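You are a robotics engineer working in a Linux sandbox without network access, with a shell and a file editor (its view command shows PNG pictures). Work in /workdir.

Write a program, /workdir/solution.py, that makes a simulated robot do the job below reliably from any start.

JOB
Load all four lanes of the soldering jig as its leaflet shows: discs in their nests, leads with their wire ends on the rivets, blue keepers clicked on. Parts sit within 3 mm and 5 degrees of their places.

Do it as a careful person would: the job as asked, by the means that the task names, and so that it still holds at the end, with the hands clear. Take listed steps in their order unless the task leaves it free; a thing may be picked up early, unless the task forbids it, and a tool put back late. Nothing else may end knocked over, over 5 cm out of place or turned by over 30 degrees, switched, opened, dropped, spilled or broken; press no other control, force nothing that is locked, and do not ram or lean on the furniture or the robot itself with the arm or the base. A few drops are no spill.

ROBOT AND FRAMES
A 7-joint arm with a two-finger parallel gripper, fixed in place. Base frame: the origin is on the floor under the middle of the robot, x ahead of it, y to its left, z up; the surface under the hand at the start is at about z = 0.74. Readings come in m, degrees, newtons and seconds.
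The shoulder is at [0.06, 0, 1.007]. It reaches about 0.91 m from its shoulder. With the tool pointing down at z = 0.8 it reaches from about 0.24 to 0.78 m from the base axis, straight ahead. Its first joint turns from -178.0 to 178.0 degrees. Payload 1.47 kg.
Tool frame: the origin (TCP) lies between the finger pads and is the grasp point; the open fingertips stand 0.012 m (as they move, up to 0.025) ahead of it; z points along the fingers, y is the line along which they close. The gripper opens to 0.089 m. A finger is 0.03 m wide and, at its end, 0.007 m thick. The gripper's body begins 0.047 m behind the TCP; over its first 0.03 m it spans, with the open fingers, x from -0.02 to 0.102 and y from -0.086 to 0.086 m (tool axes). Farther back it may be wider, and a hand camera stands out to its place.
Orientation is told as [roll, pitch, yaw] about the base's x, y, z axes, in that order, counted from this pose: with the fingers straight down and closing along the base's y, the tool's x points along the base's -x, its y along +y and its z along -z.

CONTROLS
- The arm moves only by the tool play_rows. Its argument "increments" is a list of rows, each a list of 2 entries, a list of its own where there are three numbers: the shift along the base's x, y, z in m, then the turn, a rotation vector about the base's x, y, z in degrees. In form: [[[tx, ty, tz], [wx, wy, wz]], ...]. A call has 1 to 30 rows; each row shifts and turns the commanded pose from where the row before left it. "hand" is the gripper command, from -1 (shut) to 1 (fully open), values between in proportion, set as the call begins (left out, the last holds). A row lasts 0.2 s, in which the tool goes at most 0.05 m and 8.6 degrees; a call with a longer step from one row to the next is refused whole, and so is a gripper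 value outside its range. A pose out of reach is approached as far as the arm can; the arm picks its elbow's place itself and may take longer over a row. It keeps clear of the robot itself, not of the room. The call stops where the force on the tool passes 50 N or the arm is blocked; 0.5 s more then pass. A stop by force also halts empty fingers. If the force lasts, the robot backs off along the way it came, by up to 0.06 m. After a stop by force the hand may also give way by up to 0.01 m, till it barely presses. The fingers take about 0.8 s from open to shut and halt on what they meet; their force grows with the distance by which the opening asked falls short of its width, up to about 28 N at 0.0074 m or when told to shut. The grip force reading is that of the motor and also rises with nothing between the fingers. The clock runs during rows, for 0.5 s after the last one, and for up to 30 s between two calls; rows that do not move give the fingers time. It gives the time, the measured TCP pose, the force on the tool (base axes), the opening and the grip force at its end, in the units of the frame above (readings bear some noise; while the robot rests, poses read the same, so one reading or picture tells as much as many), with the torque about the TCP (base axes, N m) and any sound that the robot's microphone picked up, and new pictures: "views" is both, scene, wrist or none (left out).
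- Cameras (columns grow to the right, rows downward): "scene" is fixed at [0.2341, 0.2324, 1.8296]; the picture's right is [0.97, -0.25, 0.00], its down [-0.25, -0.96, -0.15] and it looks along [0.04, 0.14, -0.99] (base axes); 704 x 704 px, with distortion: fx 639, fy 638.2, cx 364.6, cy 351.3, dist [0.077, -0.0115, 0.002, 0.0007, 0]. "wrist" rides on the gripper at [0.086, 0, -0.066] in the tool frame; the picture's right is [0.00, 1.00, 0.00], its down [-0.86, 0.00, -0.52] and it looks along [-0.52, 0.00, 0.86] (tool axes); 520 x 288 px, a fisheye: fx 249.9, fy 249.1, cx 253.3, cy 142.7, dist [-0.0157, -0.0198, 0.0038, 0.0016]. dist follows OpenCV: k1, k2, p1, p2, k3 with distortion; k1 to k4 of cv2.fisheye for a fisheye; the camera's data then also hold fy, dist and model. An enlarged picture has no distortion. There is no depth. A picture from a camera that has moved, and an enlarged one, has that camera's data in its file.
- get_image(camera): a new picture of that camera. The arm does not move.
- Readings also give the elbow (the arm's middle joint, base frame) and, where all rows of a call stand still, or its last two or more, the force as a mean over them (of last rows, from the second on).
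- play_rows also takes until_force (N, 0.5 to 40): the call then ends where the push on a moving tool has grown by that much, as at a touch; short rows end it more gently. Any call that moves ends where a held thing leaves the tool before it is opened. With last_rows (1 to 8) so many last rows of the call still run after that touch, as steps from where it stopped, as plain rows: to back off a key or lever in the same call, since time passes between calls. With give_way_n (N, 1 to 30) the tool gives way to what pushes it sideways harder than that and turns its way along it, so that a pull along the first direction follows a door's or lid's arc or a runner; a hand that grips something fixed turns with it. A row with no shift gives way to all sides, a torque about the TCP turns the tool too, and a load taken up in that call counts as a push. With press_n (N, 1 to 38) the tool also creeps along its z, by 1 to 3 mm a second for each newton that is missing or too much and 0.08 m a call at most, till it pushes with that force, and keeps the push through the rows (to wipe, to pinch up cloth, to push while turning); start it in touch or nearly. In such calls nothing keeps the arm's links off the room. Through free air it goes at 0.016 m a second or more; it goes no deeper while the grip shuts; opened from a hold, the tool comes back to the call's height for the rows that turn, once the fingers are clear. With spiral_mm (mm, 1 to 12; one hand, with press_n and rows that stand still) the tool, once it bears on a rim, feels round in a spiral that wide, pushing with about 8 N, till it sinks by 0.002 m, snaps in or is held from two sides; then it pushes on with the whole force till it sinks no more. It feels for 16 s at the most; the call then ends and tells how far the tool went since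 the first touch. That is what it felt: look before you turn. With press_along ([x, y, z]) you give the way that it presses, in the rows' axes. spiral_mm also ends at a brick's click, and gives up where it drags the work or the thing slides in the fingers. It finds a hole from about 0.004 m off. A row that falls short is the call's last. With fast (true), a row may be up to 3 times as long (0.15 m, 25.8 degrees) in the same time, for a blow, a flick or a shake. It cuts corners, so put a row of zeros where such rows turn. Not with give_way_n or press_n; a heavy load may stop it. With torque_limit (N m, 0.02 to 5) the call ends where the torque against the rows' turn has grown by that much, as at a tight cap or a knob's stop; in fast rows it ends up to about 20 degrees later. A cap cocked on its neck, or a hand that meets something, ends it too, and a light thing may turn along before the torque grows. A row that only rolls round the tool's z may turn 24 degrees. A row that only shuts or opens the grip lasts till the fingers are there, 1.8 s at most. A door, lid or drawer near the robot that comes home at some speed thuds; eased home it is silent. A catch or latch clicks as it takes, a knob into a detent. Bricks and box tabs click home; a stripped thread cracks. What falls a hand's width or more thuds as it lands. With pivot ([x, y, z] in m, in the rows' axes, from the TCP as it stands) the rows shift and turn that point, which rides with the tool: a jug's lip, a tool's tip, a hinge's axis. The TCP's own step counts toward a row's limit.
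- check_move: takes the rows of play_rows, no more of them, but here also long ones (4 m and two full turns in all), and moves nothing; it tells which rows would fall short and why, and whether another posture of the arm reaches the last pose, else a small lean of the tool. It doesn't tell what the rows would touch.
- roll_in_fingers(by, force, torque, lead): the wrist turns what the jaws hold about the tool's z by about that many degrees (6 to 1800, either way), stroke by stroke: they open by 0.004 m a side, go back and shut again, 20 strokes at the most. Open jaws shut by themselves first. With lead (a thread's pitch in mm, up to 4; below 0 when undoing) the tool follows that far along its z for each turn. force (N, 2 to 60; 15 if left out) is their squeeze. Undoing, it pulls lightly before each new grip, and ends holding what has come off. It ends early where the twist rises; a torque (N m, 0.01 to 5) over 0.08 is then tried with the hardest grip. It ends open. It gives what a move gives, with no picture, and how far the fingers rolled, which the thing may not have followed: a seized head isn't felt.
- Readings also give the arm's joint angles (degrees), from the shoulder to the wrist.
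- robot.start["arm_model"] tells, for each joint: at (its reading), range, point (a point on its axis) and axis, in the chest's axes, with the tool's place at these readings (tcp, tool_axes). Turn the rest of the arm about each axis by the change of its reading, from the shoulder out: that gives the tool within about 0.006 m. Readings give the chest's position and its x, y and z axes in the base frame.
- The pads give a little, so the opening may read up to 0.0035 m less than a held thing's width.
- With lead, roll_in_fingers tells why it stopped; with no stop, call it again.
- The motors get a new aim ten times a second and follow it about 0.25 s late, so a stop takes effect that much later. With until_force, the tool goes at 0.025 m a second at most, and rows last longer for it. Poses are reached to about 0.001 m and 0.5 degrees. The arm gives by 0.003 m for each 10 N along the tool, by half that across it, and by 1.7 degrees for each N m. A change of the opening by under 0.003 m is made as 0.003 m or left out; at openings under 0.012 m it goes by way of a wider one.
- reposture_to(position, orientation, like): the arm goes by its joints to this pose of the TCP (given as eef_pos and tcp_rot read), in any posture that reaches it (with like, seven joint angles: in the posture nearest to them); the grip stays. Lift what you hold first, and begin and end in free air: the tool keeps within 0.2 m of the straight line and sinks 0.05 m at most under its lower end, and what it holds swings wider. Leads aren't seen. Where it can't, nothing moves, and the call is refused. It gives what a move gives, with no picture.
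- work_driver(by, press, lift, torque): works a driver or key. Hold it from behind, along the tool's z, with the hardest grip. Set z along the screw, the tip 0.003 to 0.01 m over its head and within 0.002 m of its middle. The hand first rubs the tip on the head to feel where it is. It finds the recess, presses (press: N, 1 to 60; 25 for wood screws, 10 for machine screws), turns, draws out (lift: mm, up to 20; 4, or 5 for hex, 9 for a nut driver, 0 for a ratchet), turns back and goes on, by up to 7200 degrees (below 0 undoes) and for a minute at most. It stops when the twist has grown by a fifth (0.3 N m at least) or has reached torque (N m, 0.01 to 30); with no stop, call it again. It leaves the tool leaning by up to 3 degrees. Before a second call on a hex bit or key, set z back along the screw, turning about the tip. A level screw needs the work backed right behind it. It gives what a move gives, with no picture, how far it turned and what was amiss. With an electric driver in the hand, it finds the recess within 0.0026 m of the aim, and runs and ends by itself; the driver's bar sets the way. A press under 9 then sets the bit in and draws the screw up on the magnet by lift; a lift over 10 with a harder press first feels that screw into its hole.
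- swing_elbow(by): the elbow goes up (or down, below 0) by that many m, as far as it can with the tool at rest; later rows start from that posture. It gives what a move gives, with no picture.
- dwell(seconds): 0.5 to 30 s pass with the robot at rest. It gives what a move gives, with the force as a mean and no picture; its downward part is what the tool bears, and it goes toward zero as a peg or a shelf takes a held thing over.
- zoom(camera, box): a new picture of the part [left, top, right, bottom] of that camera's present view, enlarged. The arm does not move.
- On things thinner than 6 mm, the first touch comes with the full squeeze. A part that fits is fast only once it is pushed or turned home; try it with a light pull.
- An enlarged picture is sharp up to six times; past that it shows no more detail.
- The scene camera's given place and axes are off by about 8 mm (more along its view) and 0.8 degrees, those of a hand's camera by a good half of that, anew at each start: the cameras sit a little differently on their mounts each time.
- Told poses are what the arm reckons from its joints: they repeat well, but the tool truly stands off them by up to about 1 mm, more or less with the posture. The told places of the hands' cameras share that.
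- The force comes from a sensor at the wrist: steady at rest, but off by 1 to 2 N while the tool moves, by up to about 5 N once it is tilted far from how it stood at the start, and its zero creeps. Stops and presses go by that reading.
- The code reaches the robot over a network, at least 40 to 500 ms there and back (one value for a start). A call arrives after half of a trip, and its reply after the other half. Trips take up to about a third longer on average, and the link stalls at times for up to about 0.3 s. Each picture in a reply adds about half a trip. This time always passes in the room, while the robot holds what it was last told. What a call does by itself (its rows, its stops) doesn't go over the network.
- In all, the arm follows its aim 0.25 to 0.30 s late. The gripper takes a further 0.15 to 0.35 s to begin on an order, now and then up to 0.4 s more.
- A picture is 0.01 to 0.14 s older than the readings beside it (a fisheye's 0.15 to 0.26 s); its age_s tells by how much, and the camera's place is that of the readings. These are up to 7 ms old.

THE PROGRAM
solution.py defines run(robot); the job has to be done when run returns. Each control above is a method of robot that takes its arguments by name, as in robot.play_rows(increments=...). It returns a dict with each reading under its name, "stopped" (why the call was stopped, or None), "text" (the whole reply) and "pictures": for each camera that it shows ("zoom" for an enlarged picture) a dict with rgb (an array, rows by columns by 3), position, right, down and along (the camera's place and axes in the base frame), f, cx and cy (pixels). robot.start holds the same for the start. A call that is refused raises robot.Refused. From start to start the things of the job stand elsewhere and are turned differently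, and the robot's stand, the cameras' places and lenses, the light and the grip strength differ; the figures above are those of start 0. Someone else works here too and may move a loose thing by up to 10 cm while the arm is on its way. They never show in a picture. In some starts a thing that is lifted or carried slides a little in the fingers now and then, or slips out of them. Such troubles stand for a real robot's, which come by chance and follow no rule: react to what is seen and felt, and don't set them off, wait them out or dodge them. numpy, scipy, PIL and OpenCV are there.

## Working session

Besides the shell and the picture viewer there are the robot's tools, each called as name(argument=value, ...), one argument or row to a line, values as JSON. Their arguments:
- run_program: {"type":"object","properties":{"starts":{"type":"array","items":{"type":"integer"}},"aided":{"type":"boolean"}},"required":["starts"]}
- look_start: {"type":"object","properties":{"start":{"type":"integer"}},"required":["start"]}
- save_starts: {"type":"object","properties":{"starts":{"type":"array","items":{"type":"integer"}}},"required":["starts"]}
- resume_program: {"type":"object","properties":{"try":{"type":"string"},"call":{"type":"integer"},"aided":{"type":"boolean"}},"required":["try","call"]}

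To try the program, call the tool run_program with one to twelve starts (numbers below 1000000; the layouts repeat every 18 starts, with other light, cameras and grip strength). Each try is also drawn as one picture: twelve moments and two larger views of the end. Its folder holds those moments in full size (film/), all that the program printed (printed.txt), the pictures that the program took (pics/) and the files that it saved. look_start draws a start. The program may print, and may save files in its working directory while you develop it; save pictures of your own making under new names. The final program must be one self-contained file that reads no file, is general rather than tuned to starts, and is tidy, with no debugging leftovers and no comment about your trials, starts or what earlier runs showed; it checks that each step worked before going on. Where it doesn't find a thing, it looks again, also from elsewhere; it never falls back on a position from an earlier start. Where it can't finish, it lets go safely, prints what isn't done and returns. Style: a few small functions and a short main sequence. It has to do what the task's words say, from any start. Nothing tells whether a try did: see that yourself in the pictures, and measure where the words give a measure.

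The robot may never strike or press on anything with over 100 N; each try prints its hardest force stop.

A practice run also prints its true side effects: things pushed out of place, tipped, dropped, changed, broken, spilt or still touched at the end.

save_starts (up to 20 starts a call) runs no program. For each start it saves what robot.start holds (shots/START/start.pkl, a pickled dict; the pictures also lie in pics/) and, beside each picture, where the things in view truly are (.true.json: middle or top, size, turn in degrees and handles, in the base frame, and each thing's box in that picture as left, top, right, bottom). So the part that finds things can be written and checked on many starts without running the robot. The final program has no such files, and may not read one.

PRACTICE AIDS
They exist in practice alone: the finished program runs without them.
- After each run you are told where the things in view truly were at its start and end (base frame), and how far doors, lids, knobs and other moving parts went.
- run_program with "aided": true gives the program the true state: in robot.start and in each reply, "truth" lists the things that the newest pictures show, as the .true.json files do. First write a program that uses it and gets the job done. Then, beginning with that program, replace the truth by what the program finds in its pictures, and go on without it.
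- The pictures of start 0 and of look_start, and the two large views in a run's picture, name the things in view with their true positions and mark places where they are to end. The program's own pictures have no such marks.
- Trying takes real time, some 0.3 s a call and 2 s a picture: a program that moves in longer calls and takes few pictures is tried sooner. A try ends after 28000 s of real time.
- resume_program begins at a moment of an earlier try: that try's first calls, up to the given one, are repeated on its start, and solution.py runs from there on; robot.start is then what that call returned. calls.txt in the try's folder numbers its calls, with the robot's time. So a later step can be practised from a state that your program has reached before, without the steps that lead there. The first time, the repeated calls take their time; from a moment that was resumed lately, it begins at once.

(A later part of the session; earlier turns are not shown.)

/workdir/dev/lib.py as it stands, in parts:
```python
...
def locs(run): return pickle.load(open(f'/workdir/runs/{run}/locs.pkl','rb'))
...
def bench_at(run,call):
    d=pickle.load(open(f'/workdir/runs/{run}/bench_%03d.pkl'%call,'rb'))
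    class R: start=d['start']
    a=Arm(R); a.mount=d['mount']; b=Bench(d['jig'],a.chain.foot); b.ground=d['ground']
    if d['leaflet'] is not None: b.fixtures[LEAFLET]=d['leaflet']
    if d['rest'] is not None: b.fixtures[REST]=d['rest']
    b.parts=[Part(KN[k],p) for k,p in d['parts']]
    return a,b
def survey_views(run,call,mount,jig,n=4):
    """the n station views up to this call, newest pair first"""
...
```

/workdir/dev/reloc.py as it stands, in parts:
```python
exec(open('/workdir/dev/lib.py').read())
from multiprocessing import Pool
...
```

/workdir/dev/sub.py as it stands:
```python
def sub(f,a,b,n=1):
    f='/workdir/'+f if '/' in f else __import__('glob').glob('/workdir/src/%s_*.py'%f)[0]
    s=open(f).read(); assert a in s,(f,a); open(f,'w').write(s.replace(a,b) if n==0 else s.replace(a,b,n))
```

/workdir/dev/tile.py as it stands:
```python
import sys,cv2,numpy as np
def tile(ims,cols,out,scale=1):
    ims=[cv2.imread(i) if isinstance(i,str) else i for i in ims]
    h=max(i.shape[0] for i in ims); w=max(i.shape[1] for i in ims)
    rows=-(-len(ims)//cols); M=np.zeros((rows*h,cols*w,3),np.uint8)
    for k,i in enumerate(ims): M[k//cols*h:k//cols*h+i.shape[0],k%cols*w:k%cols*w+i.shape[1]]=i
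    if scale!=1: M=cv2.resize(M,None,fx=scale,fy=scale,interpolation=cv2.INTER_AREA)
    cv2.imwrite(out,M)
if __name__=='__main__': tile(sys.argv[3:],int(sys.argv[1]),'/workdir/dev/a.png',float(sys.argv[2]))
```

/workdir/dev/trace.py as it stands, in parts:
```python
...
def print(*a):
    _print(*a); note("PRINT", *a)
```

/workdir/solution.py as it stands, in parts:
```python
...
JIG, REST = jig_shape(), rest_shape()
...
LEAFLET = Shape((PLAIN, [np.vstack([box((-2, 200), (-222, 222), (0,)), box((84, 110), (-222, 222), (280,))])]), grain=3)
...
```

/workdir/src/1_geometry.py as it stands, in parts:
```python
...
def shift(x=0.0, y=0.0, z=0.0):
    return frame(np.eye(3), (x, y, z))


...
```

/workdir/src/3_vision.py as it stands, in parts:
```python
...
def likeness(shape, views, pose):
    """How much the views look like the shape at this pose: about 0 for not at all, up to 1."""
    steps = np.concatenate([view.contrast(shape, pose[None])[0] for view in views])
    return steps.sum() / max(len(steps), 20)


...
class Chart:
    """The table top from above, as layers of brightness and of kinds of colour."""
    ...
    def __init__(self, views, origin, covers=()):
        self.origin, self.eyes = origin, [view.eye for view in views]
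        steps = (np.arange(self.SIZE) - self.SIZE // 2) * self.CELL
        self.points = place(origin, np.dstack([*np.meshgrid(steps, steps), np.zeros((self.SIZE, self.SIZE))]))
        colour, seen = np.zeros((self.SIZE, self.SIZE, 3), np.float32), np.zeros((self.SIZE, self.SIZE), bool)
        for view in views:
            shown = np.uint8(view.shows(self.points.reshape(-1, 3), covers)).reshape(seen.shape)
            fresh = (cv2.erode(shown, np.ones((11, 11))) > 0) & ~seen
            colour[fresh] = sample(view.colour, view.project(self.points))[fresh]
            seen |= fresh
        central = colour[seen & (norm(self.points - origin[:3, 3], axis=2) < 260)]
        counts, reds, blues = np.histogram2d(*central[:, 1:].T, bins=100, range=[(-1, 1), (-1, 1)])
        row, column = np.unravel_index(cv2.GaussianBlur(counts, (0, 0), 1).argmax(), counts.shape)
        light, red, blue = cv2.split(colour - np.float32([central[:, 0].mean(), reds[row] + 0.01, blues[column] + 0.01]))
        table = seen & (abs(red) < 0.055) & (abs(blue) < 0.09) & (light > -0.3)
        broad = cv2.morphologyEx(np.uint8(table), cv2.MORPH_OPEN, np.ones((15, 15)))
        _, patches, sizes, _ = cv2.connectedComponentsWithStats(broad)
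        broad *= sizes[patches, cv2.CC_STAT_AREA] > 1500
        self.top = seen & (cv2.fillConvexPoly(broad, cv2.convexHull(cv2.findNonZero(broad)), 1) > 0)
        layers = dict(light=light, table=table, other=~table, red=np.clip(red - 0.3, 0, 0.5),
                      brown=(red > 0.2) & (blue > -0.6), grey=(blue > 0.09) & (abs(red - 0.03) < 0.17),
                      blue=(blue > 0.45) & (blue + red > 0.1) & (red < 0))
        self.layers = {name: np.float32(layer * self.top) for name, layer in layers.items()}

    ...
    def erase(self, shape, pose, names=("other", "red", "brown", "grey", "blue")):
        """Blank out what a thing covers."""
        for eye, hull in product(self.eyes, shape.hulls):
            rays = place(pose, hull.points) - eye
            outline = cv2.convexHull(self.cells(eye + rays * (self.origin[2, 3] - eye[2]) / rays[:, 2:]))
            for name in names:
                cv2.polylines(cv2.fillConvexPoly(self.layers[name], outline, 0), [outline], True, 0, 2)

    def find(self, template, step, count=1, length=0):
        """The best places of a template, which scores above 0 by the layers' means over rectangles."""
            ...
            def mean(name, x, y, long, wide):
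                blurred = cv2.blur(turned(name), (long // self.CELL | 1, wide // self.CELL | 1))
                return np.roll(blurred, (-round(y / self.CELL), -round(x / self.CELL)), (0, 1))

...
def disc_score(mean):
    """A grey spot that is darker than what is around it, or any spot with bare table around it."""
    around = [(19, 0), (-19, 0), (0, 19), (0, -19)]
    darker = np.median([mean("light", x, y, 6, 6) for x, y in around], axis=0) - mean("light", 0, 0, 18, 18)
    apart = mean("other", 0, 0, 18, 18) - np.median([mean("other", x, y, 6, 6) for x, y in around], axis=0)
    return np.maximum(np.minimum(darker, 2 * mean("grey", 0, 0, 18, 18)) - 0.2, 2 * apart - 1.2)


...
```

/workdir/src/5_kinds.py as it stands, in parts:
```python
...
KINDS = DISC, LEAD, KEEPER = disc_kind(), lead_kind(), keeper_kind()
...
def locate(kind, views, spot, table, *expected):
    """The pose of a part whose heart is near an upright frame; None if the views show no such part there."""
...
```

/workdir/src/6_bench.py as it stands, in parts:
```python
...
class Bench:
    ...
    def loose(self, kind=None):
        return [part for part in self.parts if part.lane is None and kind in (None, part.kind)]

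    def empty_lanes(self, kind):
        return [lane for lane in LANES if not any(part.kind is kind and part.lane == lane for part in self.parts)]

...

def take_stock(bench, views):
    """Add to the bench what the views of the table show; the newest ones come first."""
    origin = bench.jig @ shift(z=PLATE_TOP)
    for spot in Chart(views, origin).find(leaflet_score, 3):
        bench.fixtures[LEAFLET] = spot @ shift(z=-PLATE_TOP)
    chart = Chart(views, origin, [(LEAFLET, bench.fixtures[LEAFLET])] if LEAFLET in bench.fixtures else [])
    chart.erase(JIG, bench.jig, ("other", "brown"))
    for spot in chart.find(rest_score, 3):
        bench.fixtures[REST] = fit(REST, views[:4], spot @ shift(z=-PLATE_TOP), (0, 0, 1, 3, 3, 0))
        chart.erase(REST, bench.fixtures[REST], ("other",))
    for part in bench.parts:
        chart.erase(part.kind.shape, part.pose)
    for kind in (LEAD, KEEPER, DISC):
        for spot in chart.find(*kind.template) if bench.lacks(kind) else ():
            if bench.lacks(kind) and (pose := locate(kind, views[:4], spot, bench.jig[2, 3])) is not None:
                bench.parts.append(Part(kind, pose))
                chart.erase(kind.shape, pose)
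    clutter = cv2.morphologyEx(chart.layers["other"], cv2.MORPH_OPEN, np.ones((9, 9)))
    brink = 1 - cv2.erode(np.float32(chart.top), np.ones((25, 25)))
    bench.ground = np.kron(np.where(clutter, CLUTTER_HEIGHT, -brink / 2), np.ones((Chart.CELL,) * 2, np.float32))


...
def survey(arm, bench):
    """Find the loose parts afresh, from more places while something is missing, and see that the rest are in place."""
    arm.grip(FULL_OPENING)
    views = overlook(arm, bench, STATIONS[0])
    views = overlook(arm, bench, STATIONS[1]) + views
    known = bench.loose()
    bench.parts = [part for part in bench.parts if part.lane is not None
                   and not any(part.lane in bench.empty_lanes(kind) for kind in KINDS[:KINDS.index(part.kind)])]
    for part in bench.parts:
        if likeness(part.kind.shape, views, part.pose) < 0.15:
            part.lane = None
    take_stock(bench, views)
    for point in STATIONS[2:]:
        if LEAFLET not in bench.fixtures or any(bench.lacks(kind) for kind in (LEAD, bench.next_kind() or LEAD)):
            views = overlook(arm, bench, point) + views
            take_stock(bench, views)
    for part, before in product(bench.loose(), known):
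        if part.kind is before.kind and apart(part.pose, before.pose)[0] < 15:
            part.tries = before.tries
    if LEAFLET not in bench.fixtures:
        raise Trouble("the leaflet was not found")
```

```bash
cd /workdir && python3 - <<'E'
exec(open('/workdir/dev/sub.py').read())
sub('3','''        layers = dict(light=light, table=table,''','''        plain = cv2.morphologyEx(light + (2 * red - blue) / 3, cv2.MORPH_OPEN, np.ones((5, 5)))  # reds without glints
        layers = dict(light=light, plain=plain, table=table,''')
sub('3','''np.median([mean("light", x, y, 6, 6) for x, y in around], axis=0) - mean("light", 0, 0, 18, 18)''','''np.median([mean("plain", x, y, 6, 6) for x, y in around], axis=0) - mean("plain", 0, 0, 18, 18)''')
s=open('src/6_bench.py').read()
i=s.index('    known = bench.loose()'); j=s.index('    take_stock(bench, views)\n    for point')
s=s[:i]+'''    known = bench.loose()
    bench.parts = [part for part in bench.parts
                   if part.lane is not None or likeness(part.kind.shape, views, part.pose) > 0.42]
    for part in bench.parts:
        bare = any(part.lane in bench.empty_lanes(kind) for kind in KINDS[:KINDS.index(part.kind)])
        if bare or likeness(part.kind.shape, views, part.pose) < 0.15:
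            part.lane = None
'''+s[j:]
open('src/6_bench.py','w').write(s)
E
python3 - <<'E'
exec(open('/workdir/dev/lib.py').read())
cases=[('016_start11',77,[e['call'] for e in locs('016_start11') if e['call']>52][0]),('014_start17',157,144)]+[(r[5:],int(sorted(glob.glob(r+'/bench_*'))[0][-7:-4]),locs(r[5:])[0]['call']) for r in sorted(glob.glob('runs/016_*'))]
for r,bc,c in cases:
    a,b=bench_at(r,bc); V=survey_views(r,c,a.mount,b.jig)
    b.parts=[p for p in b.parts if p.kind is not DISC]
    ch=Chart(V,b.jig@shift(z=10),[(LEAFLET,b.fixtures[LEAFLET])]); ch.erase(JIG,b.jig,("other","brown"))
    if REST in b.fixtures: ch.erase(REST,b.fixtures[REST],("other",))
    for p in b.parts: ch.erase(p.kind.shape,p.pose)
    out=[]
    for s in ch.find(*DISC.template):
        p=locate(DISC,V,s,b.jig[2,3]); out.append('%s%s'%((inv(b.jig)@s)[:2,3].astype(int),'-' if p is None else '%.2f'%likeness(DISC.shape,V,p)))
    print(r,*out)
E
```

```text
016_start11 [144  16]0.60 [ 142 -196]0.60 [ -78 -222]0.56 [-118  542]- [-62 548]- [281 552]- [-230  510]- [-58 484]-
014_start17 [-114  522]- [-232  511]- [-62 526]- [98 83]0.53 [102  27]0.53 [284 556]- [102 -24]0.45 [ 32 -80]0.50
016_start0 [ 150 -270]0.53 [  28 -290]0.58 [-178 -200]0.42 [-100 -225]0.55 [-113  510]- [-60 516]- [280 558]- [-230  500]-
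016_start11 [ 135 -249]0.54 [144  16]0.61 [ 142 -196]0.61 [ -78 -222]0.56 [-118  542]- [-62 548]- [281 552]- [-120  452]-
016_start14 [ 148 -148]0.56 [ 202 -252]0.54 [-246 -244]0.60 [  10 -174]0.62 [-113  542]- [-61 548]- [284 556]- [-57 487]-
016_start17 [-112 -288]0.56 [ -26 -261]0.61 [-200 -165]0.40 [ -76 -154]0.53 [-114  544]- [-64 548]- [283 554]- [-230  516]-
016_start2 [ 112 -276]0.57 [-196 -272]0.49 [  54 -243]0.60 [-249 -124]0.56 [-113  514]- [-231  504]- [-60 520]- [280 558]-
016_start5 [ 242 -251]0.55 [ -46 -281]0.51 [-238 -151]0.45 [ -79 -225]0.49 [-62 548]- [-112  542]- [284 554]- [-232  512]-
016_start7 [ 212 -237]0.56 [  86 -144]0.60 [ -20 -241]0.58 [ -90 -271]0.63 [-114  522]- [-64 528]- [284 555]- [-58 486]-
016_start9 [ 111 -213]0.54 [ -46 -258]0.60 [  61 -203]0.61 [ -10 -199]0.58 [-114  542]- [-64 548]- [284 554]- [-232  514]-
```

```bash
cd /workdir && python3 - <<'E'
exec(open('/workdir/dev/lib.py').read())
cases=[('016_start11',77,[e['call'] for e in locs('016_start11') if e['call']>52][0]),('014_start17',157,144)]
for r,bc,c in cases:
    a,b=bench_at(r,bc); V=survey_views(r,c,a.mount,b.jig)
    b.parts=[p for p in b.parts if p.kind is not DISC]
    ch=Chart(V,b.jig@shift(z=10),[(LEAFLET,b.fixtures[LEAFLET])]); ch.erase(JIG,b.jig,("other","brown"))
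    if REST in b.fixtures: ch.erase(REST,b.fixtures[REST],("other",))
    for p in b.parts: ch.erase(p.kind.shape,p.pose)
    out=[]
    for s in ch.find(disc_score,45,30):
        q=(inv(b.jig)@s)[:2,3]
        p=locate(DISC,V,s,b.jig[2,3]) if abs(q[1])<120 else None; out.append('%s%s'%(q.astype(int),'-' if p is None else '%.2f'%likeness(DISC.shape,V,p)))
    print(r,*out)
E
```

```text
016_start11 [144  16]0.60 [ 142 -196]- [ -78 -222]- [-118  542]- [-62 548]- [281 552]- [-230  510]- [-58 484]- [-224   10]- [-122  452]- [-224  -43]- [-224  452]- [110  88]- [-224   64]- [ 3 62]- [105 -39]- [  4 -49]- [92  6]- [86 66]- [104 -59]- [2 8]- [104  48]- [-8 88]- [ 96 -99]- [-184  -27]- [105 -10]- [ -8 -76]- [-8 34]- [ 84 -45]- [107  20]-
014_start17 [-114  522]- [-232  511]- [-62 526]- [98 83]0.54 [102  27]0.40 [284 556]- [102 -24]0.47 [ 32 -80]0.49 [-58 487]- [82 26]- [-118  451]- [ 82 -26]0.44 [-224    9]- [78 85]- [-224  451]- [-223  -43]- [-222   63]- [ 50 -90]- [  4 -50]- [106 -60]- [ 2 59]- [116  93]- [-182   77]- [227 557]- [2 7]- [-10 -78]- [106 -92]- [-208  -78]- [84 65]- [ -8 -22]-
```

```bash
cd /workdir; ls; wc -l src/*.py; cat src/1_*.py src/2_*.py
```

```text
__pycache__
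dev
pics
runs
shots
solution.py
src
start0
  179 src/1_geometry.py
   88 src/2_things.py
  237 src/3_vision.py
  182 src/4_arm.py
  122 src/5_kinds.py
  179 src/6_bench.py
  122 src/7_plan.py
  191 src/8_main.py
 1300 total
"""Load the four lanes of the soldering jig: first the discs, then the leads, then the keepers.

Lengths are in millimetres, angles in degrees, and poses are 4x4 matrices in the base frame.
Everything is found with the wrist camera by fitting solid models of the things to its pictures.
"""
from collections import Counter
from contextlib import suppress
from dataclasses import dataclass, field
from functools import cached_property, lru_cache
from itertools import accumulate, islice, product

import cv2
import numpy as np
from numpy.linalg import inv, norm
from scipy.optimize import least_squares
from scipy.spatial import ConvexHull
from scipy.spatial.transform import Rotation

RANDOM = np.random.default_rng(0)


class Trouble(Exception):
    """A step did not work out."""


# ---------------------------------------------------------------- geometry

def frame(axes, origin):
    pose = np.zeros(np.shape(axes)[:-2] + (4, 4))
    pose[..., :3, :3], pose[..., :3, 3], pose[..., 3, 3] = axes, origin, 1
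    return pose


def shift(x=0.0, y=0.0, z=0.0):
    return frame(np.eye(3), (x, y, z))


def screw(turn_vector, origin=(0, 0, 0)):
    return frame(Rotation.from_rotvec(turn_vector, degrees=True).as_matrix(), origin)


def turn(axis, angle):
    return screw(np.eye(3)["xyz".index(axis)] * angle)


def turn_vector(pose):
    return Rotation.from_matrix(pose[:3, :3]).as_rotvec(degrees=True)


def between(start, end, share):
    change = inv(start) @ end
    return start @ screw(share * turn_vector(change), share * change[:3, 3])


def apart(one, other):
    """The distance and the angle between two poses."""
    return norm((one - other)[:3, 3]), norm(turn_vector(inv(one) @ other))


def place(pose, points):
    """The points carried by a pose, or by each of a stack of poses."""
    moved = np.asarray(points) @ np.swapaxes(pose[..., :3, :3], -1, -2)
    return moved + (pose[:3, 3] if pose.ndim == 2 else pose[..., None, :3, 3])


def unit(vectors):
    return vectors / np.maximum(norm(vectors, axis=-1, keepdims=True), 1e-9)


def bearing(vector):
    return np.degrees(np.arctan2(vector[1], vector[0]))


def wrap(angle):
    return (angle + 180) % 360 - 180


def tilt(direction):
    return np.degrees(np.arctan2(norm(direction[:2]), direction[2]))


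def level(pose, point=(0, 0, 0)):
    """An upright frame at a point of the pose, with its y axis along that of the pose."""
    return shift(*place(pose, point)) @ turn("z", bearing(pose[:3, 1]) - 90)


def upright_turn(direction):
    """The shortest turn that brings a direction to the vertical."""
    return unit(np.cross(direction, (0, 0, 1)) + (1e-9, 0, 0)) * tilt(direction)


def spread_out(reach, step):
    """Evenly spaced values from -reach to reach, the small ones first."""
    return sorted(np.arange(-(reach // step), reach // step + 1) * step, key=abs)


def box(xs, ys, zs):
    return np.array(list(product(xs, ys, zs)), float)


def drum(x, y, rings, sides=20):
    """An upright solid of revolution through (radius, height) rings."""
    angles = np.arange(sides) * 2 * np.pi / sides
    return np.array([(x + r * np.cos(a), y + r * np.sin(a), z) for r, z in rings for a in angles])


def rod(start, end, radius, sides=8):
    along = np.subtract(end, start)
    across = unit(np.cross((0, 0, 1), along))
    pose = frame(np.c_[across, np.cross(unit(along), across), unit(along)], start)
    return place(pose, drum(0, 0, [(radius, 0), (radius, norm(along))], sides))


def mirrored(*solids):
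    return [points * (1, side, 1) for points in solids for side in (1, -1)]


class Shape:
    """A union of convex solids, given as (tint, list of point sets) groups."""

    def __init__(self, *groups, grain=2.0):
        self.grain = grain
        self.hulls = [ConvexHull(points) for _, solids in groups for points in solids]
        self.tints = np.array([tint for tint, solids in groups for _ in solids], np.float32)
        self.corners = np.vstack([hull.points for hull in self.hulls])
        self.middle = (self.corners.min(0) + self.corners.max(0)) / 2
        self.centres = np.array([(hull.min_bound + hull.max_bound) / 2 for hull in self.hulls])
        self.radii = np.array([norm(hull.max_bound - hull.min_bound) / 2 for hull in self.hulls])
        planes = [np.unique(hull.equations.round(5), axis=0) for hull in self.hulls]
        self.planes = np.array([np.resize(p, (max(map(len, planes)), 4)) for p in planes])
        edges = [(k, hull.points[np.delete(hull.simplices[a], i)], hull.equations[[a, b], :3])
                 for k, hull in enumerate(self.hulls) for (a, i), b in np.ndenumerate(hull.neighbors)
                 if a < b and hull.equations[a, :3] @ hull.equations[b, :3] < 0.9999]
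        self.owners, self.ends, self.faces = map(np.array, zip(*edges))
        self.sharp = (self.faces[:, 0] * self.faces[:, 1]).sum(1) < 0.8

    @cached_property
    def cloud(self):
        """Points all over the surface, about one grain apart."""
        patches = []
        for a, b, c in np.vstack([hull.points[hull.simplices] for hull in self.hulls]):
            u, v = np.meshgrid(*(np.linspace(0, 1, int(1.5 * norm(p - a) / self.grain) + 2) for p in (b, c)))
            patches.append((a + u[..., None] * (b - a) + v[..., None] * (c - a))[u + v <= 1])
        points = np.vstack(patches)
        _, first = np.unique(np.round(points / self.grain) @ (1e8, 1e4, 1), return_index=True)
        return np.vstack([self.corners, points[first]])

    def hides(self, points, eye, owners=None):
        """Which of the points are out of the eye's sight, the solids they lie on aside."""
        rays, offsets = unit(eye - points), self.centres - eye
        near = (offsets ** 2).sum(1) - (rays @ offsets.T) ** 2 < self.radii ** 2
        if owners is not None:
            near[np.arange(len(points)), owners] = False
        which, solid = np.nonzero(near)
        planes = self.planes[solid]
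        height = np.einsum("pfc,pc->pf", planes[..., :3], points[which]) + planes[..., 3] + 0.05
        climb = np.einsum("pfc,pc->pf", planes[..., :3], rays[which])
        crossing = -height / np.where(abs(climb) < 1e-9, 1e-9, climb)
        enter = np.where(climb <= -1e-9, crossing, 0).max(1, initial=0)
        leave = np.where(climb > -1e-9, crossing, np.inf).min(1, initial=np.inf)
        blocked = enter < np.minimum(leave, norm(eye - points[which], axis=1))
        return np.isin(np.arange(len(points)), which[blocked])

    def outline(self, eye, spacing):
        """Points on the edges that face the eye, `spacing` radians apart: (points, outward, owners, on rim)."""
        facing = np.einsum("efc,ec->ef", self.faces, eye - self.ends[:, 0]) > 0
        rim = facing[:, 0] != facing[:, 1]
        edges = np.flatnonzero(rim | facing.all(1) & self.sharp)
        across = np.cross(unit(self.ends[edges, 0] - eye), unit(self.ends[edges, 1] - eye))
        lengths = norm(across, axis=1)
        marks = np.arange(spacing / 2, lengths.sum(), spacing)
        index = np.searchsorted(lengths.cumsum(), marks)
        share = ((lengths.cumsum()[index] - marks) / lengths[index])[:, None]
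        edges, across = edges[index], unit(across[index])
        points = self.ends[edges, 0] * share + self.ends[edges, 1] * (1 - share)
        outward = across * np.where((across * self.faces[edges].sum(1)).sum(1) < 0, -1, 1)[:, None]
        return points, outward, self.owners[edges], rim[edges]


# ---------------------------------------------------------------- the things

# A tint tells how a solid stands out from what is around it, in log brightness, redness and blueness.
PLAIN, BLACK, BLUE, RED = (0, 0, 0), (-2, 0, 0.5), (0, -0.7, 1.4), (0, 2, 0)
BROWN, COPPER, STEEL, GREY = (0, 3, 0), (2, 2, 0), (0, -1.5, 3), (-0.7, -1.2, 1.4)

LANES = (78, 26, -26, -78)
PLATE_TOP = 10
KNOB_TOP = 20.8
RED_WIRE = ((210, 1.8, 0), (238, 5.2, 0), (256, 7.5, 0), (266.3, 8, 0)), ((0, 2.7, 0), (-8, 2.7, 0), (-17.8, 8.55, 0))


def notch(xs, inner, outer, floor, top, bevel=(2.5, 3.55)):
    """Two bevelled cheeks and the floor between them."""
    cheek = np.vstack([box(xs, (inner, outer), (8, top - bevel[1])), box(xs, (inner + bevel[0], outer), (top,))])
    return mirrored(cheek) + [box(xs, (-inner, inner), (8, floor))]


def jig_shape():
    """Origin on the table under the middle of the saddles, x towards the nests."""
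    guide = np.vstack([box((13.2, 16.9), (-5, 5), (22, 26.4)), box((14.8, 16.9), (-5, 5), (28,))])
    lane = [drum(85, 0, [(17, 10), (17, 22)]), box((-227, -215), (-15, 15), (10, 26.5)),
            *(place(shift(85) @ turn("z", angle), guide) for angle in (42, -42, 138, -138)),
            *notch((98.6, 102.8), 2.85, 6.25, 22, 34.8, (1.7, 2.35)), *notch((-7, 7), 5.05, 18, 25.5, 35),
            *notch((-182.2, -176), 5.4, 13, 25.4, 34), *notch((-192.8, -187.7), 5.4, 13, 25.4, 34),
            *mirrored(drum(0, 12.5, [(2, 35), (2, 43.9), (1, 45)], 12))]
    return Shape((BROWN, [box((-234.5, 112.6), (-111.8, 111.8), (0.2, PLATE_TOP - 0.2))]),
                 (STEEL, [points + (0, y, 0) for y in LANES for points in lane]))


def rest_shape():
    """Origin on the table under the middle, x along the leads; it has room for its ribs either way round."""
    ribs = [box((side * near, side * far), (-82, 82), (8, 28)) for side in (1, -1) for near, far in ((48, 58), (102, 115))]
    return Shape((BROWN, [box((-117.5, 117.5), (-85, 85), (0, 8))]), (PLAIN, ribs))


def disc_shape():
    """Origin in the middle of the underside, x towards the T."""
    stem = shift(13.6, 0, 6.4) @ turn("y", 20.4)
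    return Shape((BLACK, [drum(0, 0, [(12.8, 3), (12.8, 6)]), drum(0, 0, [(9, 0), (9, 3)])]),
                 (COPPER, mirrored(*(drum(x, y, [(1.85, 6), (1.85, 6.6)], 8) for x, y in ((-0.8, 8), (-5.7, 5.6))))),
                 ((1, 0, 0), [box((5.7, 13.6), (-2.35, 2.35), (6, 6.76))]),
                 ((0, 0, 3), [place(stem, box((-0.38, 0.38), (-2.35, 2.35), (0, 12.2))),
                              place(stem, box((-0.38, 0.38), (-14, 14), (12.2, 15.5)))]))


def lead_shape():
    """Origin in the grommet, x towards the wire ends, the red wire at +y."""
    def wire(*points):
        return [rod(a, b, 1.35) for a, b in zip(points, points[1:])]

    red = wire(*RED_WIRE[0]) + wire(*RED_WIRE[1])
    green = wire((210, 0.4, 1.6), (238, -2.9, 0), (261.4, -5.8, 0)) + wire((0, 0, 0), (-17.8, 0, 0))
    grommet = place(turn("y", 90), drum(0, 0, [(8.9, -2.25), (10.1, -0.9), (10.1, 0.9), (8.9, 2.25)]))
    return Shape((GREY, [rod((10, 0, 0), (210.4, 0, 0), 4.5, 16), rod((0, 0, 0), (10, 0, 0), 4.9, 16)]),
                 (BLACK, [grommet]), (RED, red), ((-1, -1, 0), green + [points * (1, -1, 1) for points in red]),
                 ((0, 0, 3), [rod((-17.8, y, 0), (-44.9, y, 0), 3.2, 12) for y in (-8.55, 0, 8.55)]))


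def keeper_shape():
    """Origin in the middle of the underside, z towards the knob, the holes along y."""
    return Shape((BLUE, [box((-6.9, 6.9), (-17.9, 17.9), (0.1, 8.9)), box((-6.75, 6.75), (-7.8, 7.8), (8.9, KNOB_TOP))]),
                 (PLAIN, mirrored(drum(0, 12.5, [(2.4, 0), (2.4, 9)], 12))))


def fingertip(opening):
    """How far the fingertips stand ahead of the TCP."""
    return np.sqrt(55 ** 2 - (opening / 2 - 9) ** 2) - 30


@lru_cache(maxsize=None)
def fingers(opening):
    half, tip = opening / 2, fingertip(opening)
    links = np.vstack([box((-15, 15), (half + 2, half + 17), (tip - 37,)),
                       box((-18, 18), (5, 56 + 0.35 * opening), (-50,))])
    return Shape((PLAIN, mirrored(box((-15, 15), (half, half + 7), (tip - 40, tip)), links,
                                  box((-7.5, 7.5), (half + 7, half + 13), (tip - 40, tip - 12)))), grain=4)


# The gripper's body, the box on its back, the camera and the wrist, all a little oversize.
HAND = Shape((PLAIN, [box((-39, 39), (-56, 56), (-150, -45)), box((-60, -33), (-30, 30), (-132, -84)),
                      box((39, 115), (-25, 25), (-115, -53)), drum(0, 0, [(52, -150), (52, -300)], 12)]), grain=10)
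JIG, REST = jig_shape(), rest_shape()
COLUMN = Shape((PLAIN, [drum(0, 0, [(95, 0), (95, 350)])]), grain=3)
# The leaflet is a tent, here with room to spare; its origin is the middle of its front foot, x away from the reader.
LEAFLET = Shape((PLAIN, [np.vstack([box((-2, 200), (-222, 222), (0,)), box((84, 110), (-222, 222), (280,))])]), grain=3)
```

```bash
cd /workdir; cat src/3_*.py src/4_*.py
```

```text
# ---------------------------------------------------------------- fitting models to pictures

def camera_pose(picture):
    axes = Rotation.from_matrix(np.c_[picture["right"], picture["down"], picture["along"]]).as_matrix()
    return frame(axes, 1000 * np.array(picture["position"]))


def sample(image, pixels):
    return cv2.remap(image, pixels.astype(np.float32), None, cv2.INTER_LINEAR, borderMode=cv2.BORDER_REPLICATE)


class View:
    """An enlarged wrist picture, with the pose of its camera and the (shape, pose) pairs that stand in the way."""

    def __init__(self, picture, tool, mount, opening):
        self.tool, self.camera = tool, tool @ mount
        self.focal, self.centre = picture["f"], np.array([picture["cx"], picture["cy"]])
        self.covers = [(fingers(round(opening)), tool)]
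        rgb = cv2.GaussianBlur(picture["rgb"].astype(np.float32), (0, 0), 1.0)
        red, green, blue = cv2.split(np.log(rgb + 6))
        self.colour = cv2.merge([(red + green + blue) / 3, red - green, blue - green])
        self.tone = np.sqrt(rgb / 255)

    @property
    def eye(self):
        return self.camera[:3, 3]

    def project(self, points):
        local = (points - self.eye) @ self.camera[:3, :3]
        return local[..., :2] / np.maximum(local[..., 2:], 1) * self.focal + self.centre

    def shows(self, points, covers=()):
        pixels = self.project(points)
        shown = ((pixels > 3) & (pixels < len(self.tone) - 4)).all(1)
        for shape, pose in (*self.covers, *covers):
            shown[shown] = ~shape.hides(place(inv(pose), points[shown]), place(inv(pose), self.eye))
        return shown

    def outline(self, shape, pose, count):
        """Roughly `count` points on those of the shape's edges that are in sight: (points, outward, tints)."""
        eye = place(inv(pose), self.eye)
        span = min(norm(np.ptp(shape.corners, axis=0)) / norm(eye - shape.middle), len(self.tone) / self.focal)
        points, outward, owners, rim = shape.outline(eye, 8 * span / count)
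        keep = self.shows(place(pose, points))
        keep[keep] = ~shape.hides(points[keep], eye, owners[keep])
        return place(pose, points[keep]), outward[keep] @ pose[:3, :3].T, (shape.tints[owners] * rim[:, None])[keep]

    def contrast(self, shape, poses):
        """How well the colours step across the outline at each of its points, for each of a stack of like poses."""
        points, outward, tints = self.outline(shape, poses[0], 200)
        points, outward, tints = (values[tints.any(1)] for values in (points, outward, tints))
        if len(points) == 0:
            return np.zeros((len(poses), 0))
        step = self.project(points + outward) - self.project(points)
        step += 1.2 * unit(step)
        pixels = self.project(place(poses @ inv(poses[0]), points))
        change = sample(self.colour, pixels - 0.5 * step) - sample(self.colour, pixels + step)
        return np.clip(np.einsum("npc,pc->np", change, tints), -0.5, 1)

    def edges(self, points, outward, reach):
        """For each point the way out to the likeliest edge within `reach`, its strength, and pixels per mm."""
        pixels = self.project(points)
        step = self.project(points + outward) - pixels
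        scale = norm(step, axis=1)
        width = int(np.clip(reach * np.median(scale), 2, 25))
        offsets = np.arange(-width - 2, width + 3)
        profile = sample(self.tone, pixels[:, None] + offsets[:, None] * unit(step)[:, None])
        slope = norm(profile[:, 2:] - profile[:, :-2], axis=2)
        trio, offsets = np.stack([slope[:, :-2], slope[:, 1:-1], slope[:, 2:]]), offsets[2:-2]
        merit = (trio.argmax(0) == 1) * np.sqrt(trio[1]) * np.exp(-1.5 * (offsets / width) ** 2)
        before, peak, after = trio[:, np.arange(len(points)), merit.argmax(1)]
        fraction = np.clip(0.5 * (before - after) / np.minimum(before - 2 * peak + after, -1e-6), -0.5, 0.5)
        strength = np.clip((peak - 0.02) / 0.06, 0, 1) * merit.any(1)
        return (offsets[merit.argmax(1)] + fraction) / scale, strength, scale


def likeness(shape, views, pose):
    """How much the views look like the shape at this pose: about 0 for not at all, up to 1."""
    steps = np.concatenate([view.contrast(shape, pose[None])[0] for view in views])
    return steps.sum() / max(len(steps), 20)


def search(shape, views, spot, posture, doubt, count):
    """Try the shape in a posture at frames around an upright one; gives the best score, its frame and the posture.

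    `doubt` tells how far off the frame may be: three turns and three shifts; what rises or sinks does so along
    the first view's line of sight.
    """
    sight = place(inv(spot), views[0].eye)
    trials = RANDOM.normal(size=(count, 6)) * doubt
    trials[0] = 0
    trials[:, 2:5] += np.c_[-trials[:, 1] * sight[1], trials[:, 5:] * sight[:2]] / sight[2]
    spots = spot @ screw(trials[:, :3], trials[:, 3:])
    scores = sum(view.contrast(shape, spots @ posture).sum(1) for view in views)
    return scores.max(), spots[scores.argmax()], posture


def refine(shape, views, guess, doubt, reaches=(2.5, 2, 1.5, 1, 0.7, 0.7)):
    """Pull the shape's edges onto those in the views; `doubt` holds three turns and three shifts, as in `level`."""
    origin = level(guess, shape.middle)
    change, pose, prior = np.zeros(6), guess, np.diag(1 / (np.square(doubt) + 1e-8))
    for reach in reaches:
        found = []
        for view in views:
            points, outward, _ = view.outline(shape, pose, 600)
            if len(points) > 10:
                lever, normal = place(inv(origin), points), outward @ origin[:3, :3]
                found.append((np.c_[np.radians(np.cross(lever, normal)), normal], *view.edges(points, outward, reach)))
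        if not found:
            break
        slopes, misses, strength, scale = map(np.concatenate, zip(*found))
        step = np.zeros(6)
        for _ in range(5):
            left = (misses - slopes @ step) / np.maximum(reach / 3, 0.6 / scale)
            weights = strength / (1 + left ** 2) ** 1.5 * np.minimum(scale, 5) ** 2 * 200 / len(misses)
            step = np.linalg.solve(slopes.T * weights @ slopes + prior, slopes.T * weights @ misses - prior @ change)
        change += step
        pose = origin @ screw(change[:3], change[3:]) @ inv(origin) @ guess
    return pose


def fit(shape, views, spot, doubt, postures=(np.eye(4),)):
    """The pose that explains the views best, out of the postures at and around an upright frame."""
    best = [(0, spot, posture) for posture in postures]
    for spread, kept in ((1, 8), (0.7, 4), (0.4, 2), (0.2, 1)):
        count = max(2000 // len(best), 150)
        found = [search(shape, views, near, posture, spread * np.array(doubt), count) for _, near, posture in best]
        best = sorted(found, key=lambda entry: -entry[0])[:kept]
    return refine(shape, views, best[0][1] @ best[0][2], doubt)


# ---------------------------------------------------------------- the table from above

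class Chart:
    """The table top from above, as layers of brightness and of kinds of colour."""
    CELL, SIZE = 2, 560

    def __init__(self, views, origin, covers=()):
        self.origin, self.eyes = origin, [view.eye for view in views]
        steps = (np.arange(self.SIZE) - self.SIZE // 2) * self.CELL
        self.points = place(origin, np.dstack([*np.meshgrid(steps, steps), np.zeros((self.SIZE, self.SIZE))]))
        colour, seen = np.zeros((self.SIZE, self.SIZE, 3), np.float32), np.zeros((self.SIZE, self.SIZE), bool)
        for view in views:
            shown = np.uint8(view.shows(self.points.reshape(-1, 3), covers)).reshape(seen.shape)
            fresh = (cv2.erode(shown, np.ones((11, 11))) > 0) & ~seen
            colour[fresh] = sample(view.colour, view.project(self.points))[fresh]
            seen |= fresh
        central = colour[seen & (norm(self.points - origin[:3, 3], axis=2) < 260)]
        counts, reds, blues = np.histogram2d(*central[:, 1:].T, bins=100, range=[(-1, 1), (-1, 1)])
        row, column = np.unravel_index(cv2.GaussianBlur(counts, (0, 0), 1).argmax(), counts.shape)
        light, red, blue = cv2.split(colour - np.float32([central[:, 0].mean(), reds[row] + 0.01, blues[column] + 0.01]))
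        table = seen & (abs(red) < 0.055) & (abs(blue) < 0.09) & (light > -0.3)
        broad = cv2.morphologyEx(np.uint8(table), cv2.MORPH_OPEN, np.ones((15, 15)))
        _, patches, sizes, _ = cv2.connectedComponentsWithStats(broad)
        broad *= sizes[patches, cv2.CC_STAT_AREA] > 1500
        self.top = seen & (cv2.fillConvexPoly(broad, cv2.convexHull(cv2.findNonZero(broad)), 1) > 0)
        plain = cv2.morphologyEx(light + (2 * red - blue) / 3, cv2.MORPH_OPEN, np.ones((5, 5)))  # reds without glints
        layers = dict(light=light, plain=plain, table=table, other=~table, red=np.clip(red - 0.3, 0, 0.5),
                      brown=(red > 0.2) & (blue > -0.6), grey=(blue > 0.09) & (abs(red - 0.03) < 0.17),
                      blue=(blue > 0.45) & (blue + red > 0.1) & (red < 0))
        self.layers = {name: np.float32(layer * self.top) for name, layer in layers.items()}

    def cells(self, points):
        return np.int32(np.round(place(inv(self.origin), points)[..., :2] / self.CELL) + self.SIZE // 2)

    def erase(self, shape, pose, names=("other", "red", "brown", "grey", "blue")):
        """Blank out what a thing covers."""
        for eye, hull in product(self.eyes, shape.hulls):
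            rays = place(pose, hull.points) - eye
            outline = cv2.convexHull(self.cells(eye + rays * (self.origin[2, 3] - eye[2]) / rays[:, 2:]))
            for name in names:
                cv2.polylines(cv2.fillConvexPoly(self.layers[name], outline, 0), [outline], True, 0, 2)

    def find(self, template, step, count=1, length=0):
        """The best places of a template, which scores above 0 by the layers' means over rectangles."""
        middle, size = (self.SIZE // 2,) * 2, (self.SIZE,) * 2
        best, angles = np.zeros(size, np.float32), np.zeros(size)
        for angle in range(0, 360, step):
            warp = cv2.getRotationMatrix2D(middle, angle, 1)
            turned = lru_cache(lambda name: cv2.warpAffine(self.layers[name], warp, size))

            def mean(name, x, y, long, wide):
                blurred = cv2.blur(turned(name), (long // self.CELL | 1, wide // self.CELL | 1))
                return np.roll(blurred, (-round(y / self.CELL), -round(x / self.CELL)), (0, 1))

            score = cv2.warpAffine(template(mean), warp, size, flags=cv2.INTER_LINEAR | cv2.WARP_INVERSE_MAP)
            angles[score > best] = angle
            best = np.maximum(best, score)
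        found = []
        while len(found) < count and best.max() > 0:
            cell = np.unravel_index(best.argmax(), size)
            found.append(frame(self.origin[:3, :3], self.points[cell]) @ turn("z", angles[cell]))
            ends = self.cells(place(found[-1], [(-length, 0, 0), (length, 0, 0)]))
            cv2.line(best, *ends.tolist(), 0, (20 if length else 40) // self.CELL)
        return found


def plate_score(mean, x, long, wide):
    """A brown rectangle with no brown just outside it."""
    outside = sum(mean("brown", x + side * (long + 10) / 2, 0, 8, wide) + mean("brown", x, side * (wide + 10) / 2, long, 8)
                  for side in (1, -1))
    return mean("brown", x, 0, long, wide) - outside / 8


def jig_score(mean):
    steel = mean("grey", 87, 0, 24, 180) + mean("grey", 0, 0, 12, 190) + mean("grey", -221, 0, 10, 180)
    return plate_score(mean, -61, 347, 224) + steel / 3 - 0.85


def rest_score(mean):
    return plate_score(mean, 0, 235, 170) - 0.45


def leaflet_score(mean):
    ends = mean("table", 0, 235, 20, 30) + mean("table", 0, -235, 20, 30)
    return np.minimum(mean("grey", 7, 0, 10, 420), mean("table", -9, 0, 10, 420) + 0.2) + ends / 6 - 0.9


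def lead_score(mean):
    """A grey line with the sleeves at one end and the red wire at the other, about the middle of the sheath."""
    line = mean("grey", 0, 0, 200, 4) - np.maximum(mean("grey", 0, 12, 200, 4), mean("grey", 0, -12, 200, 4))
    ends = mean("grey", -138, 0, 24, 20) - mean("grey", 140, 0, 40, 20) + 4 * mean("red", 140, 0, 40, 20)
    return np.minimum(line, 0.4 - 2 * mean("light", 0, 0, 200, 4)) + np.minimum(ends, 1) / 4 - 0.5


def disc_score(mean):
    """A grey spot that is darker than what is around it, or any spot with bare table around it."""
    around = [(19, 0), (-19, 0), (0, 19), (0, -19)]
    darker = np.median([mean("plain", x, y, 6, 6) for x, y in around], axis=0) - mean("plain", 0, 0, 18, 18)
    apart = mean("other", 0, 0, 18, 18) - np.median([mean("other", x, y, 6, 6) for x, y in around], axis=0)
    return np.maximum(np.minimum(darker, 2 * mean("grey", 0, 0, 18, 18)) - 0.2, 2 * apart - 1.2)


def keeper_score(mean):
    return mean("blue", 0, 0, 18, 18) - 0.5 * mean("blue", 0, 0, 60, 60) - 0.35


# ---------------------------------------------------------------- the arm

DOWN = turn("x", 180)  # the tool pointing down, its camera towards +x
FULL_OPENING = 89


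class Chain:
    """The arm's joints."""

    def __init__(self, start):
        model = start["arm_model"]
        chest = frame(np.transpose(start["chest axes"]), 1000 * np.array(start["chest position"]))
        self.zero, self.limits = np.array(model["at"]), np.array(model["range"], float)
        self.limits[[3, 4, 6]] = (42, 176), (-90, 90), (-165, 165)
        self.points = place(chest, 1000 * np.array(model["point"]))
        self.axes = unit(model["axis"] @ chest[:3, :3].T)
        axes = Rotation.from_matrix(np.transpose(model["tool_axes"])).as_matrix()
        self.tool = chest @ frame(axes, 1000 * np.array(model["tcp"]))
        self.foot = shift(*self.points[0, :2])

    def forward(self, joints):
        """The tool's pose, and how it shifts and turns with each degree of each joint."""
        spins = Rotation.from_rotvec(self.axes * (joints - self.zero)[:, None], degrees=True).as_matrix()
        links = np.array(list(accumulate((frame(s, p - s @ p) for s, p in zip(spins, self.points)), np.matmul)))
        tool, axes = links[-1] @ self.tool, np.einsum("jab,jb->ja", links[:, :3, :3], self.axes)
        levers = tool[:3, 3] - place(links, self.points[:, None])[:, 0]
        return tool, np.c_[np.radians(np.cross(axes, levers)), axes].T

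    def solve(self, pose, joints=None):
        """Joint angles for a pose, near the given ones or else comfortable with the elbow up; None if there are none."""
        azimuth, *_, twist = self.polar(pose)
        weights, free = np.repeat([1, 5], 3), joints is not None
        joints = joints if free else np.array([azimuth, 15, 0, 85, 0, 60, -twist])
        for _ in range(25):
            tool, slopes = self.forward(joints)
            miss = weights * np.r_[(pose - tool)[:3, 3], turn_vector(pose @ inv(tool))]
            if norm(miss) < 0.5:
                return joints if free or abs(joints[2]) < 30 else None
            slopes = weights[:, None] * slopes * (joints[:, None] != self.limits).all(1)
            step = slopes.T @ np.linalg.solve(slopes @ slopes.T + 0.02 * np.eye(6), miss)
            joints = joints + step * min(1, 25 / abs(step).max())
            joints = joints if free else np.clip(joints, *self.limits.T)
        return None

    def sweep(self, first, last):
        """The tool's poses as the joints go evenly from the first angles to the last."""
        return [self.forward(joints)[0] for joints in np.linspace(first, last, int(norm(last - first) / 7) + 2)[1:]]

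    def polar(self, pose):
        """A pose as azimuth, radius, height, two angles of lean, and twist about the tool's axis."""
        position = pose[:3, 3] - self.foot[:3, 3]
        turned = turn("z", -bearing(position)) @ pose @ DOWN
        lean = -upright_turn(turned[:3, 2])
        twist = bearing((screw(-lean) @ turned)[:3, 0])
        return np.array([bearing(position), norm(position[:2]), position[2], *lean[:2], twist])

    def unpolar(self, values):
        azimuth, radius, height, *lean, twist = values
        return self.foot @ turn("z", azimuth) @ screw((*lean, 0), (radius, 0, height)) @ turn("z", twist) @ DOWN


class Arm:
    """The robot with its gripper and wrist camera; `load` is the part in the fingers, and `hold` its pose there."""

    def __init__(self, robot):
        self.robot, self.reading, self.chain = robot, robot.start, Chain(robot.start)
        self.aim, self.load, self.hold, self.heard = self.pose, None, None, ""
        self.lens = robot.start["pictures"]["wrist"]
        self.mount = self.told_mount = inv(self.pose) @ camera_pose(self.lens)

    @property
    def pose(self):
        axes = Rotation.from_euler("xyz", self.reading["tcp_rot"], degrees=True).as_matrix()
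        return frame(axes, 1000 * np.array(self.reading["eef_pos"])) @ turn("y", 180)

    @property
    def opening(self):
        return 1000 * self.reading["width"]

    def arrived(self, aim, reading, feeling=False):
        """Take in the reply to a move; tells whether the tool got to its aim. Only a move that feels may be stopped."""
        self.reading = reading
        self.heard += str(reading.get("heard", ""))
        there = not reading["stopped"] and max(apart(aim, self.pose)) < 3.5
        self.aim = between(aim, self.pose, 0.5) if there else self.pose
        if self.load and self.opening < 5:
            lost, self.load = self.load, None
            raise Trouble(f"the {lost.kind.name} slipped out of the fingers")
        if reading["stopped"] and not feeling:
            raise Trouble(f"the arm was stopped ({reading['stopped']})")
        return there

    def follow(self, poses, step=45, **options):
        """Go straight from pose to pose, `step` at most in a row; a repeated pose is a short rest."""
        way = []
        for start, end in zip([self.aim, *poses], poses):
            count = int(max(np.divide(apart(start, end), (step, 8)))) + 1
            way += [between(start, end, (k + 1) / count) for k in range(count)]
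        feeling = "until_force" in options or "press_n" in options
        for stretch in (way[first:first + 30] for first in range(0, len(way), 30)):
            rows = [[((end - start)[:3, 3] / 1000).tolist(), turn_vector(end @ inv(start)).tolist()]
                    for start, end in zip([self.aim, *stretch], stretch)]
            if not self.arrived(stretch[-1], self.robot.play_rows(increments=rows, **options), feeling):
                return False
        return True

    def go(self, poses, step=45):
        if not self.follow(poses, step):
            raise Trouble("the arm fell short of its aim")

    def wait(self, count=1, **options):
        self.follow([self.aim] * count, **options)

    def grip(self, opening):
        self.wait(hand=float(np.clip(2 * opening / FULL_OPENING - 1, -1, 1)))

    def reposture(self, pose):
        """Go by the joints to a pose, in a comfortable posture; tells whether the tool got there."""
        angles = Rotation.from_matrix((pose @ turn("y", 180))[:3, :3]).as_euler("xyz", degrees=True)
        try:
            reading = self.robot.reposture_to(position=(pose[:3, 3] / 1000).tolist(), orientation=angles.tolist(),
                                              like=self.chain.solve(pose).tolist())
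        except self.robot.Refused:
            return False
        return self.arrived(pose, reading)

    def facing(self, target, axes, distance, below=0):
        """The pose with these axes in which the camera sees the target so far away, so many degrees below its axis."""
        sight = place(self.mount @ turn("x", -below), (0, 0, distance))
        return shift(*target) @ axes @ shift(*-sight)

    def zoom(self, left, top, side):
        picture = self.robot.zoom(camera="wrist", box=[left, top, left + side, top + side])["pictures"]["zoom"]
        return View(picture, camera_pose(picture) @ inv(self.told_mount), self.mount, self.opening)

    def look(self, points):
        """An enlarged picture that takes in the points, as far as the camera can."""
        local, size = place(inv(self.pose @ self.mount), points), np.array(self.lens["rgb"].shape[1::-1])
        angles = np.arctan2(norm(local[:, :2], axis=1), local[:, 2])[:, None]
        pixels = np.clip(self.lens["f"] * angles * unit(local[:, :2]) + (self.lens["cx"], self.lens["cy"]), 0, size)
        side = int(np.clip(np.ptp(pixels, axis=0).max(), 90, size[1]))
        corner = np.clip((pixels.min(0) + pixels.max(0) - side) / 2, 0, size - side)
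        return self.zoom(*corner.astype(int).tolist(), side)

    def body(self):
        """Points all over the hand and what it holds, in the tool's frame."""
        held = [place(self.hold, self.load.kind.shape.cloud[::4])] if self.load else []
        return np.vstack([HAND.cloud, fingers(round(self.opening)).cloud, *held])

    def route(self, goal, terrain):
        """A free way up, across and down to the goal, as legs of poses: a low one, or else one drawn in or higher."""
        chain, body, ends = self.chain, self.body(), (self.aim, goal)
        if chain.solve(goal) is None:
            return None
        for height, radius in product((64, 85, 120, 320), (2000, 560, 490, 420)):
            high = [shift(z=max(terrain.table + height - place(pose, body)[:, 2].min(), 0)) @ pose for pose in ends]
            polars = [chain.polar(pose) for pose in high]
            corners = [chain.unpolar([a, radius, *rest]) for a, r, *rest in polars if r > radius] + high[1:]
            joints = [chain.solve(high[0], np.array(self.reading["joint angles"])), *map(chain.solve, corners)]
            if all(angles is not None for angles in joints):
                legs = [chain.sweep(a, b)[:-1] + [corner] for a, b, corner in zip(joints, joints[1:], corners)]
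                if all(terrain.gap(place(pose, body)) > 2 for leg in legs for pose in leg):
                    return [high[:1], *legs]
        return None

    def travel(self, goal, terrain, gently=False):
        """Go to the goal by the joints, which keeps the posture comfortable, or gently by rows where they get there."""
        legs = self.route(goal, terrain)
        if not legs:
            raise Trouble("there is no free way for the arm")
        if gently:
            if not self.follow(legs[0] + sum(legs, []) + legs[-1][-1:] + [goal] * 3):
                self.travel(goal, terrain)
            return
        if max(apart(self.aim, legs[0][0])) > 1:
            self.follow(legs[0])
        for leg in legs[1:]:
            if not self.reposture(leg[-1]):
                self.go(leg)
        self.go([goal] * 3)
```

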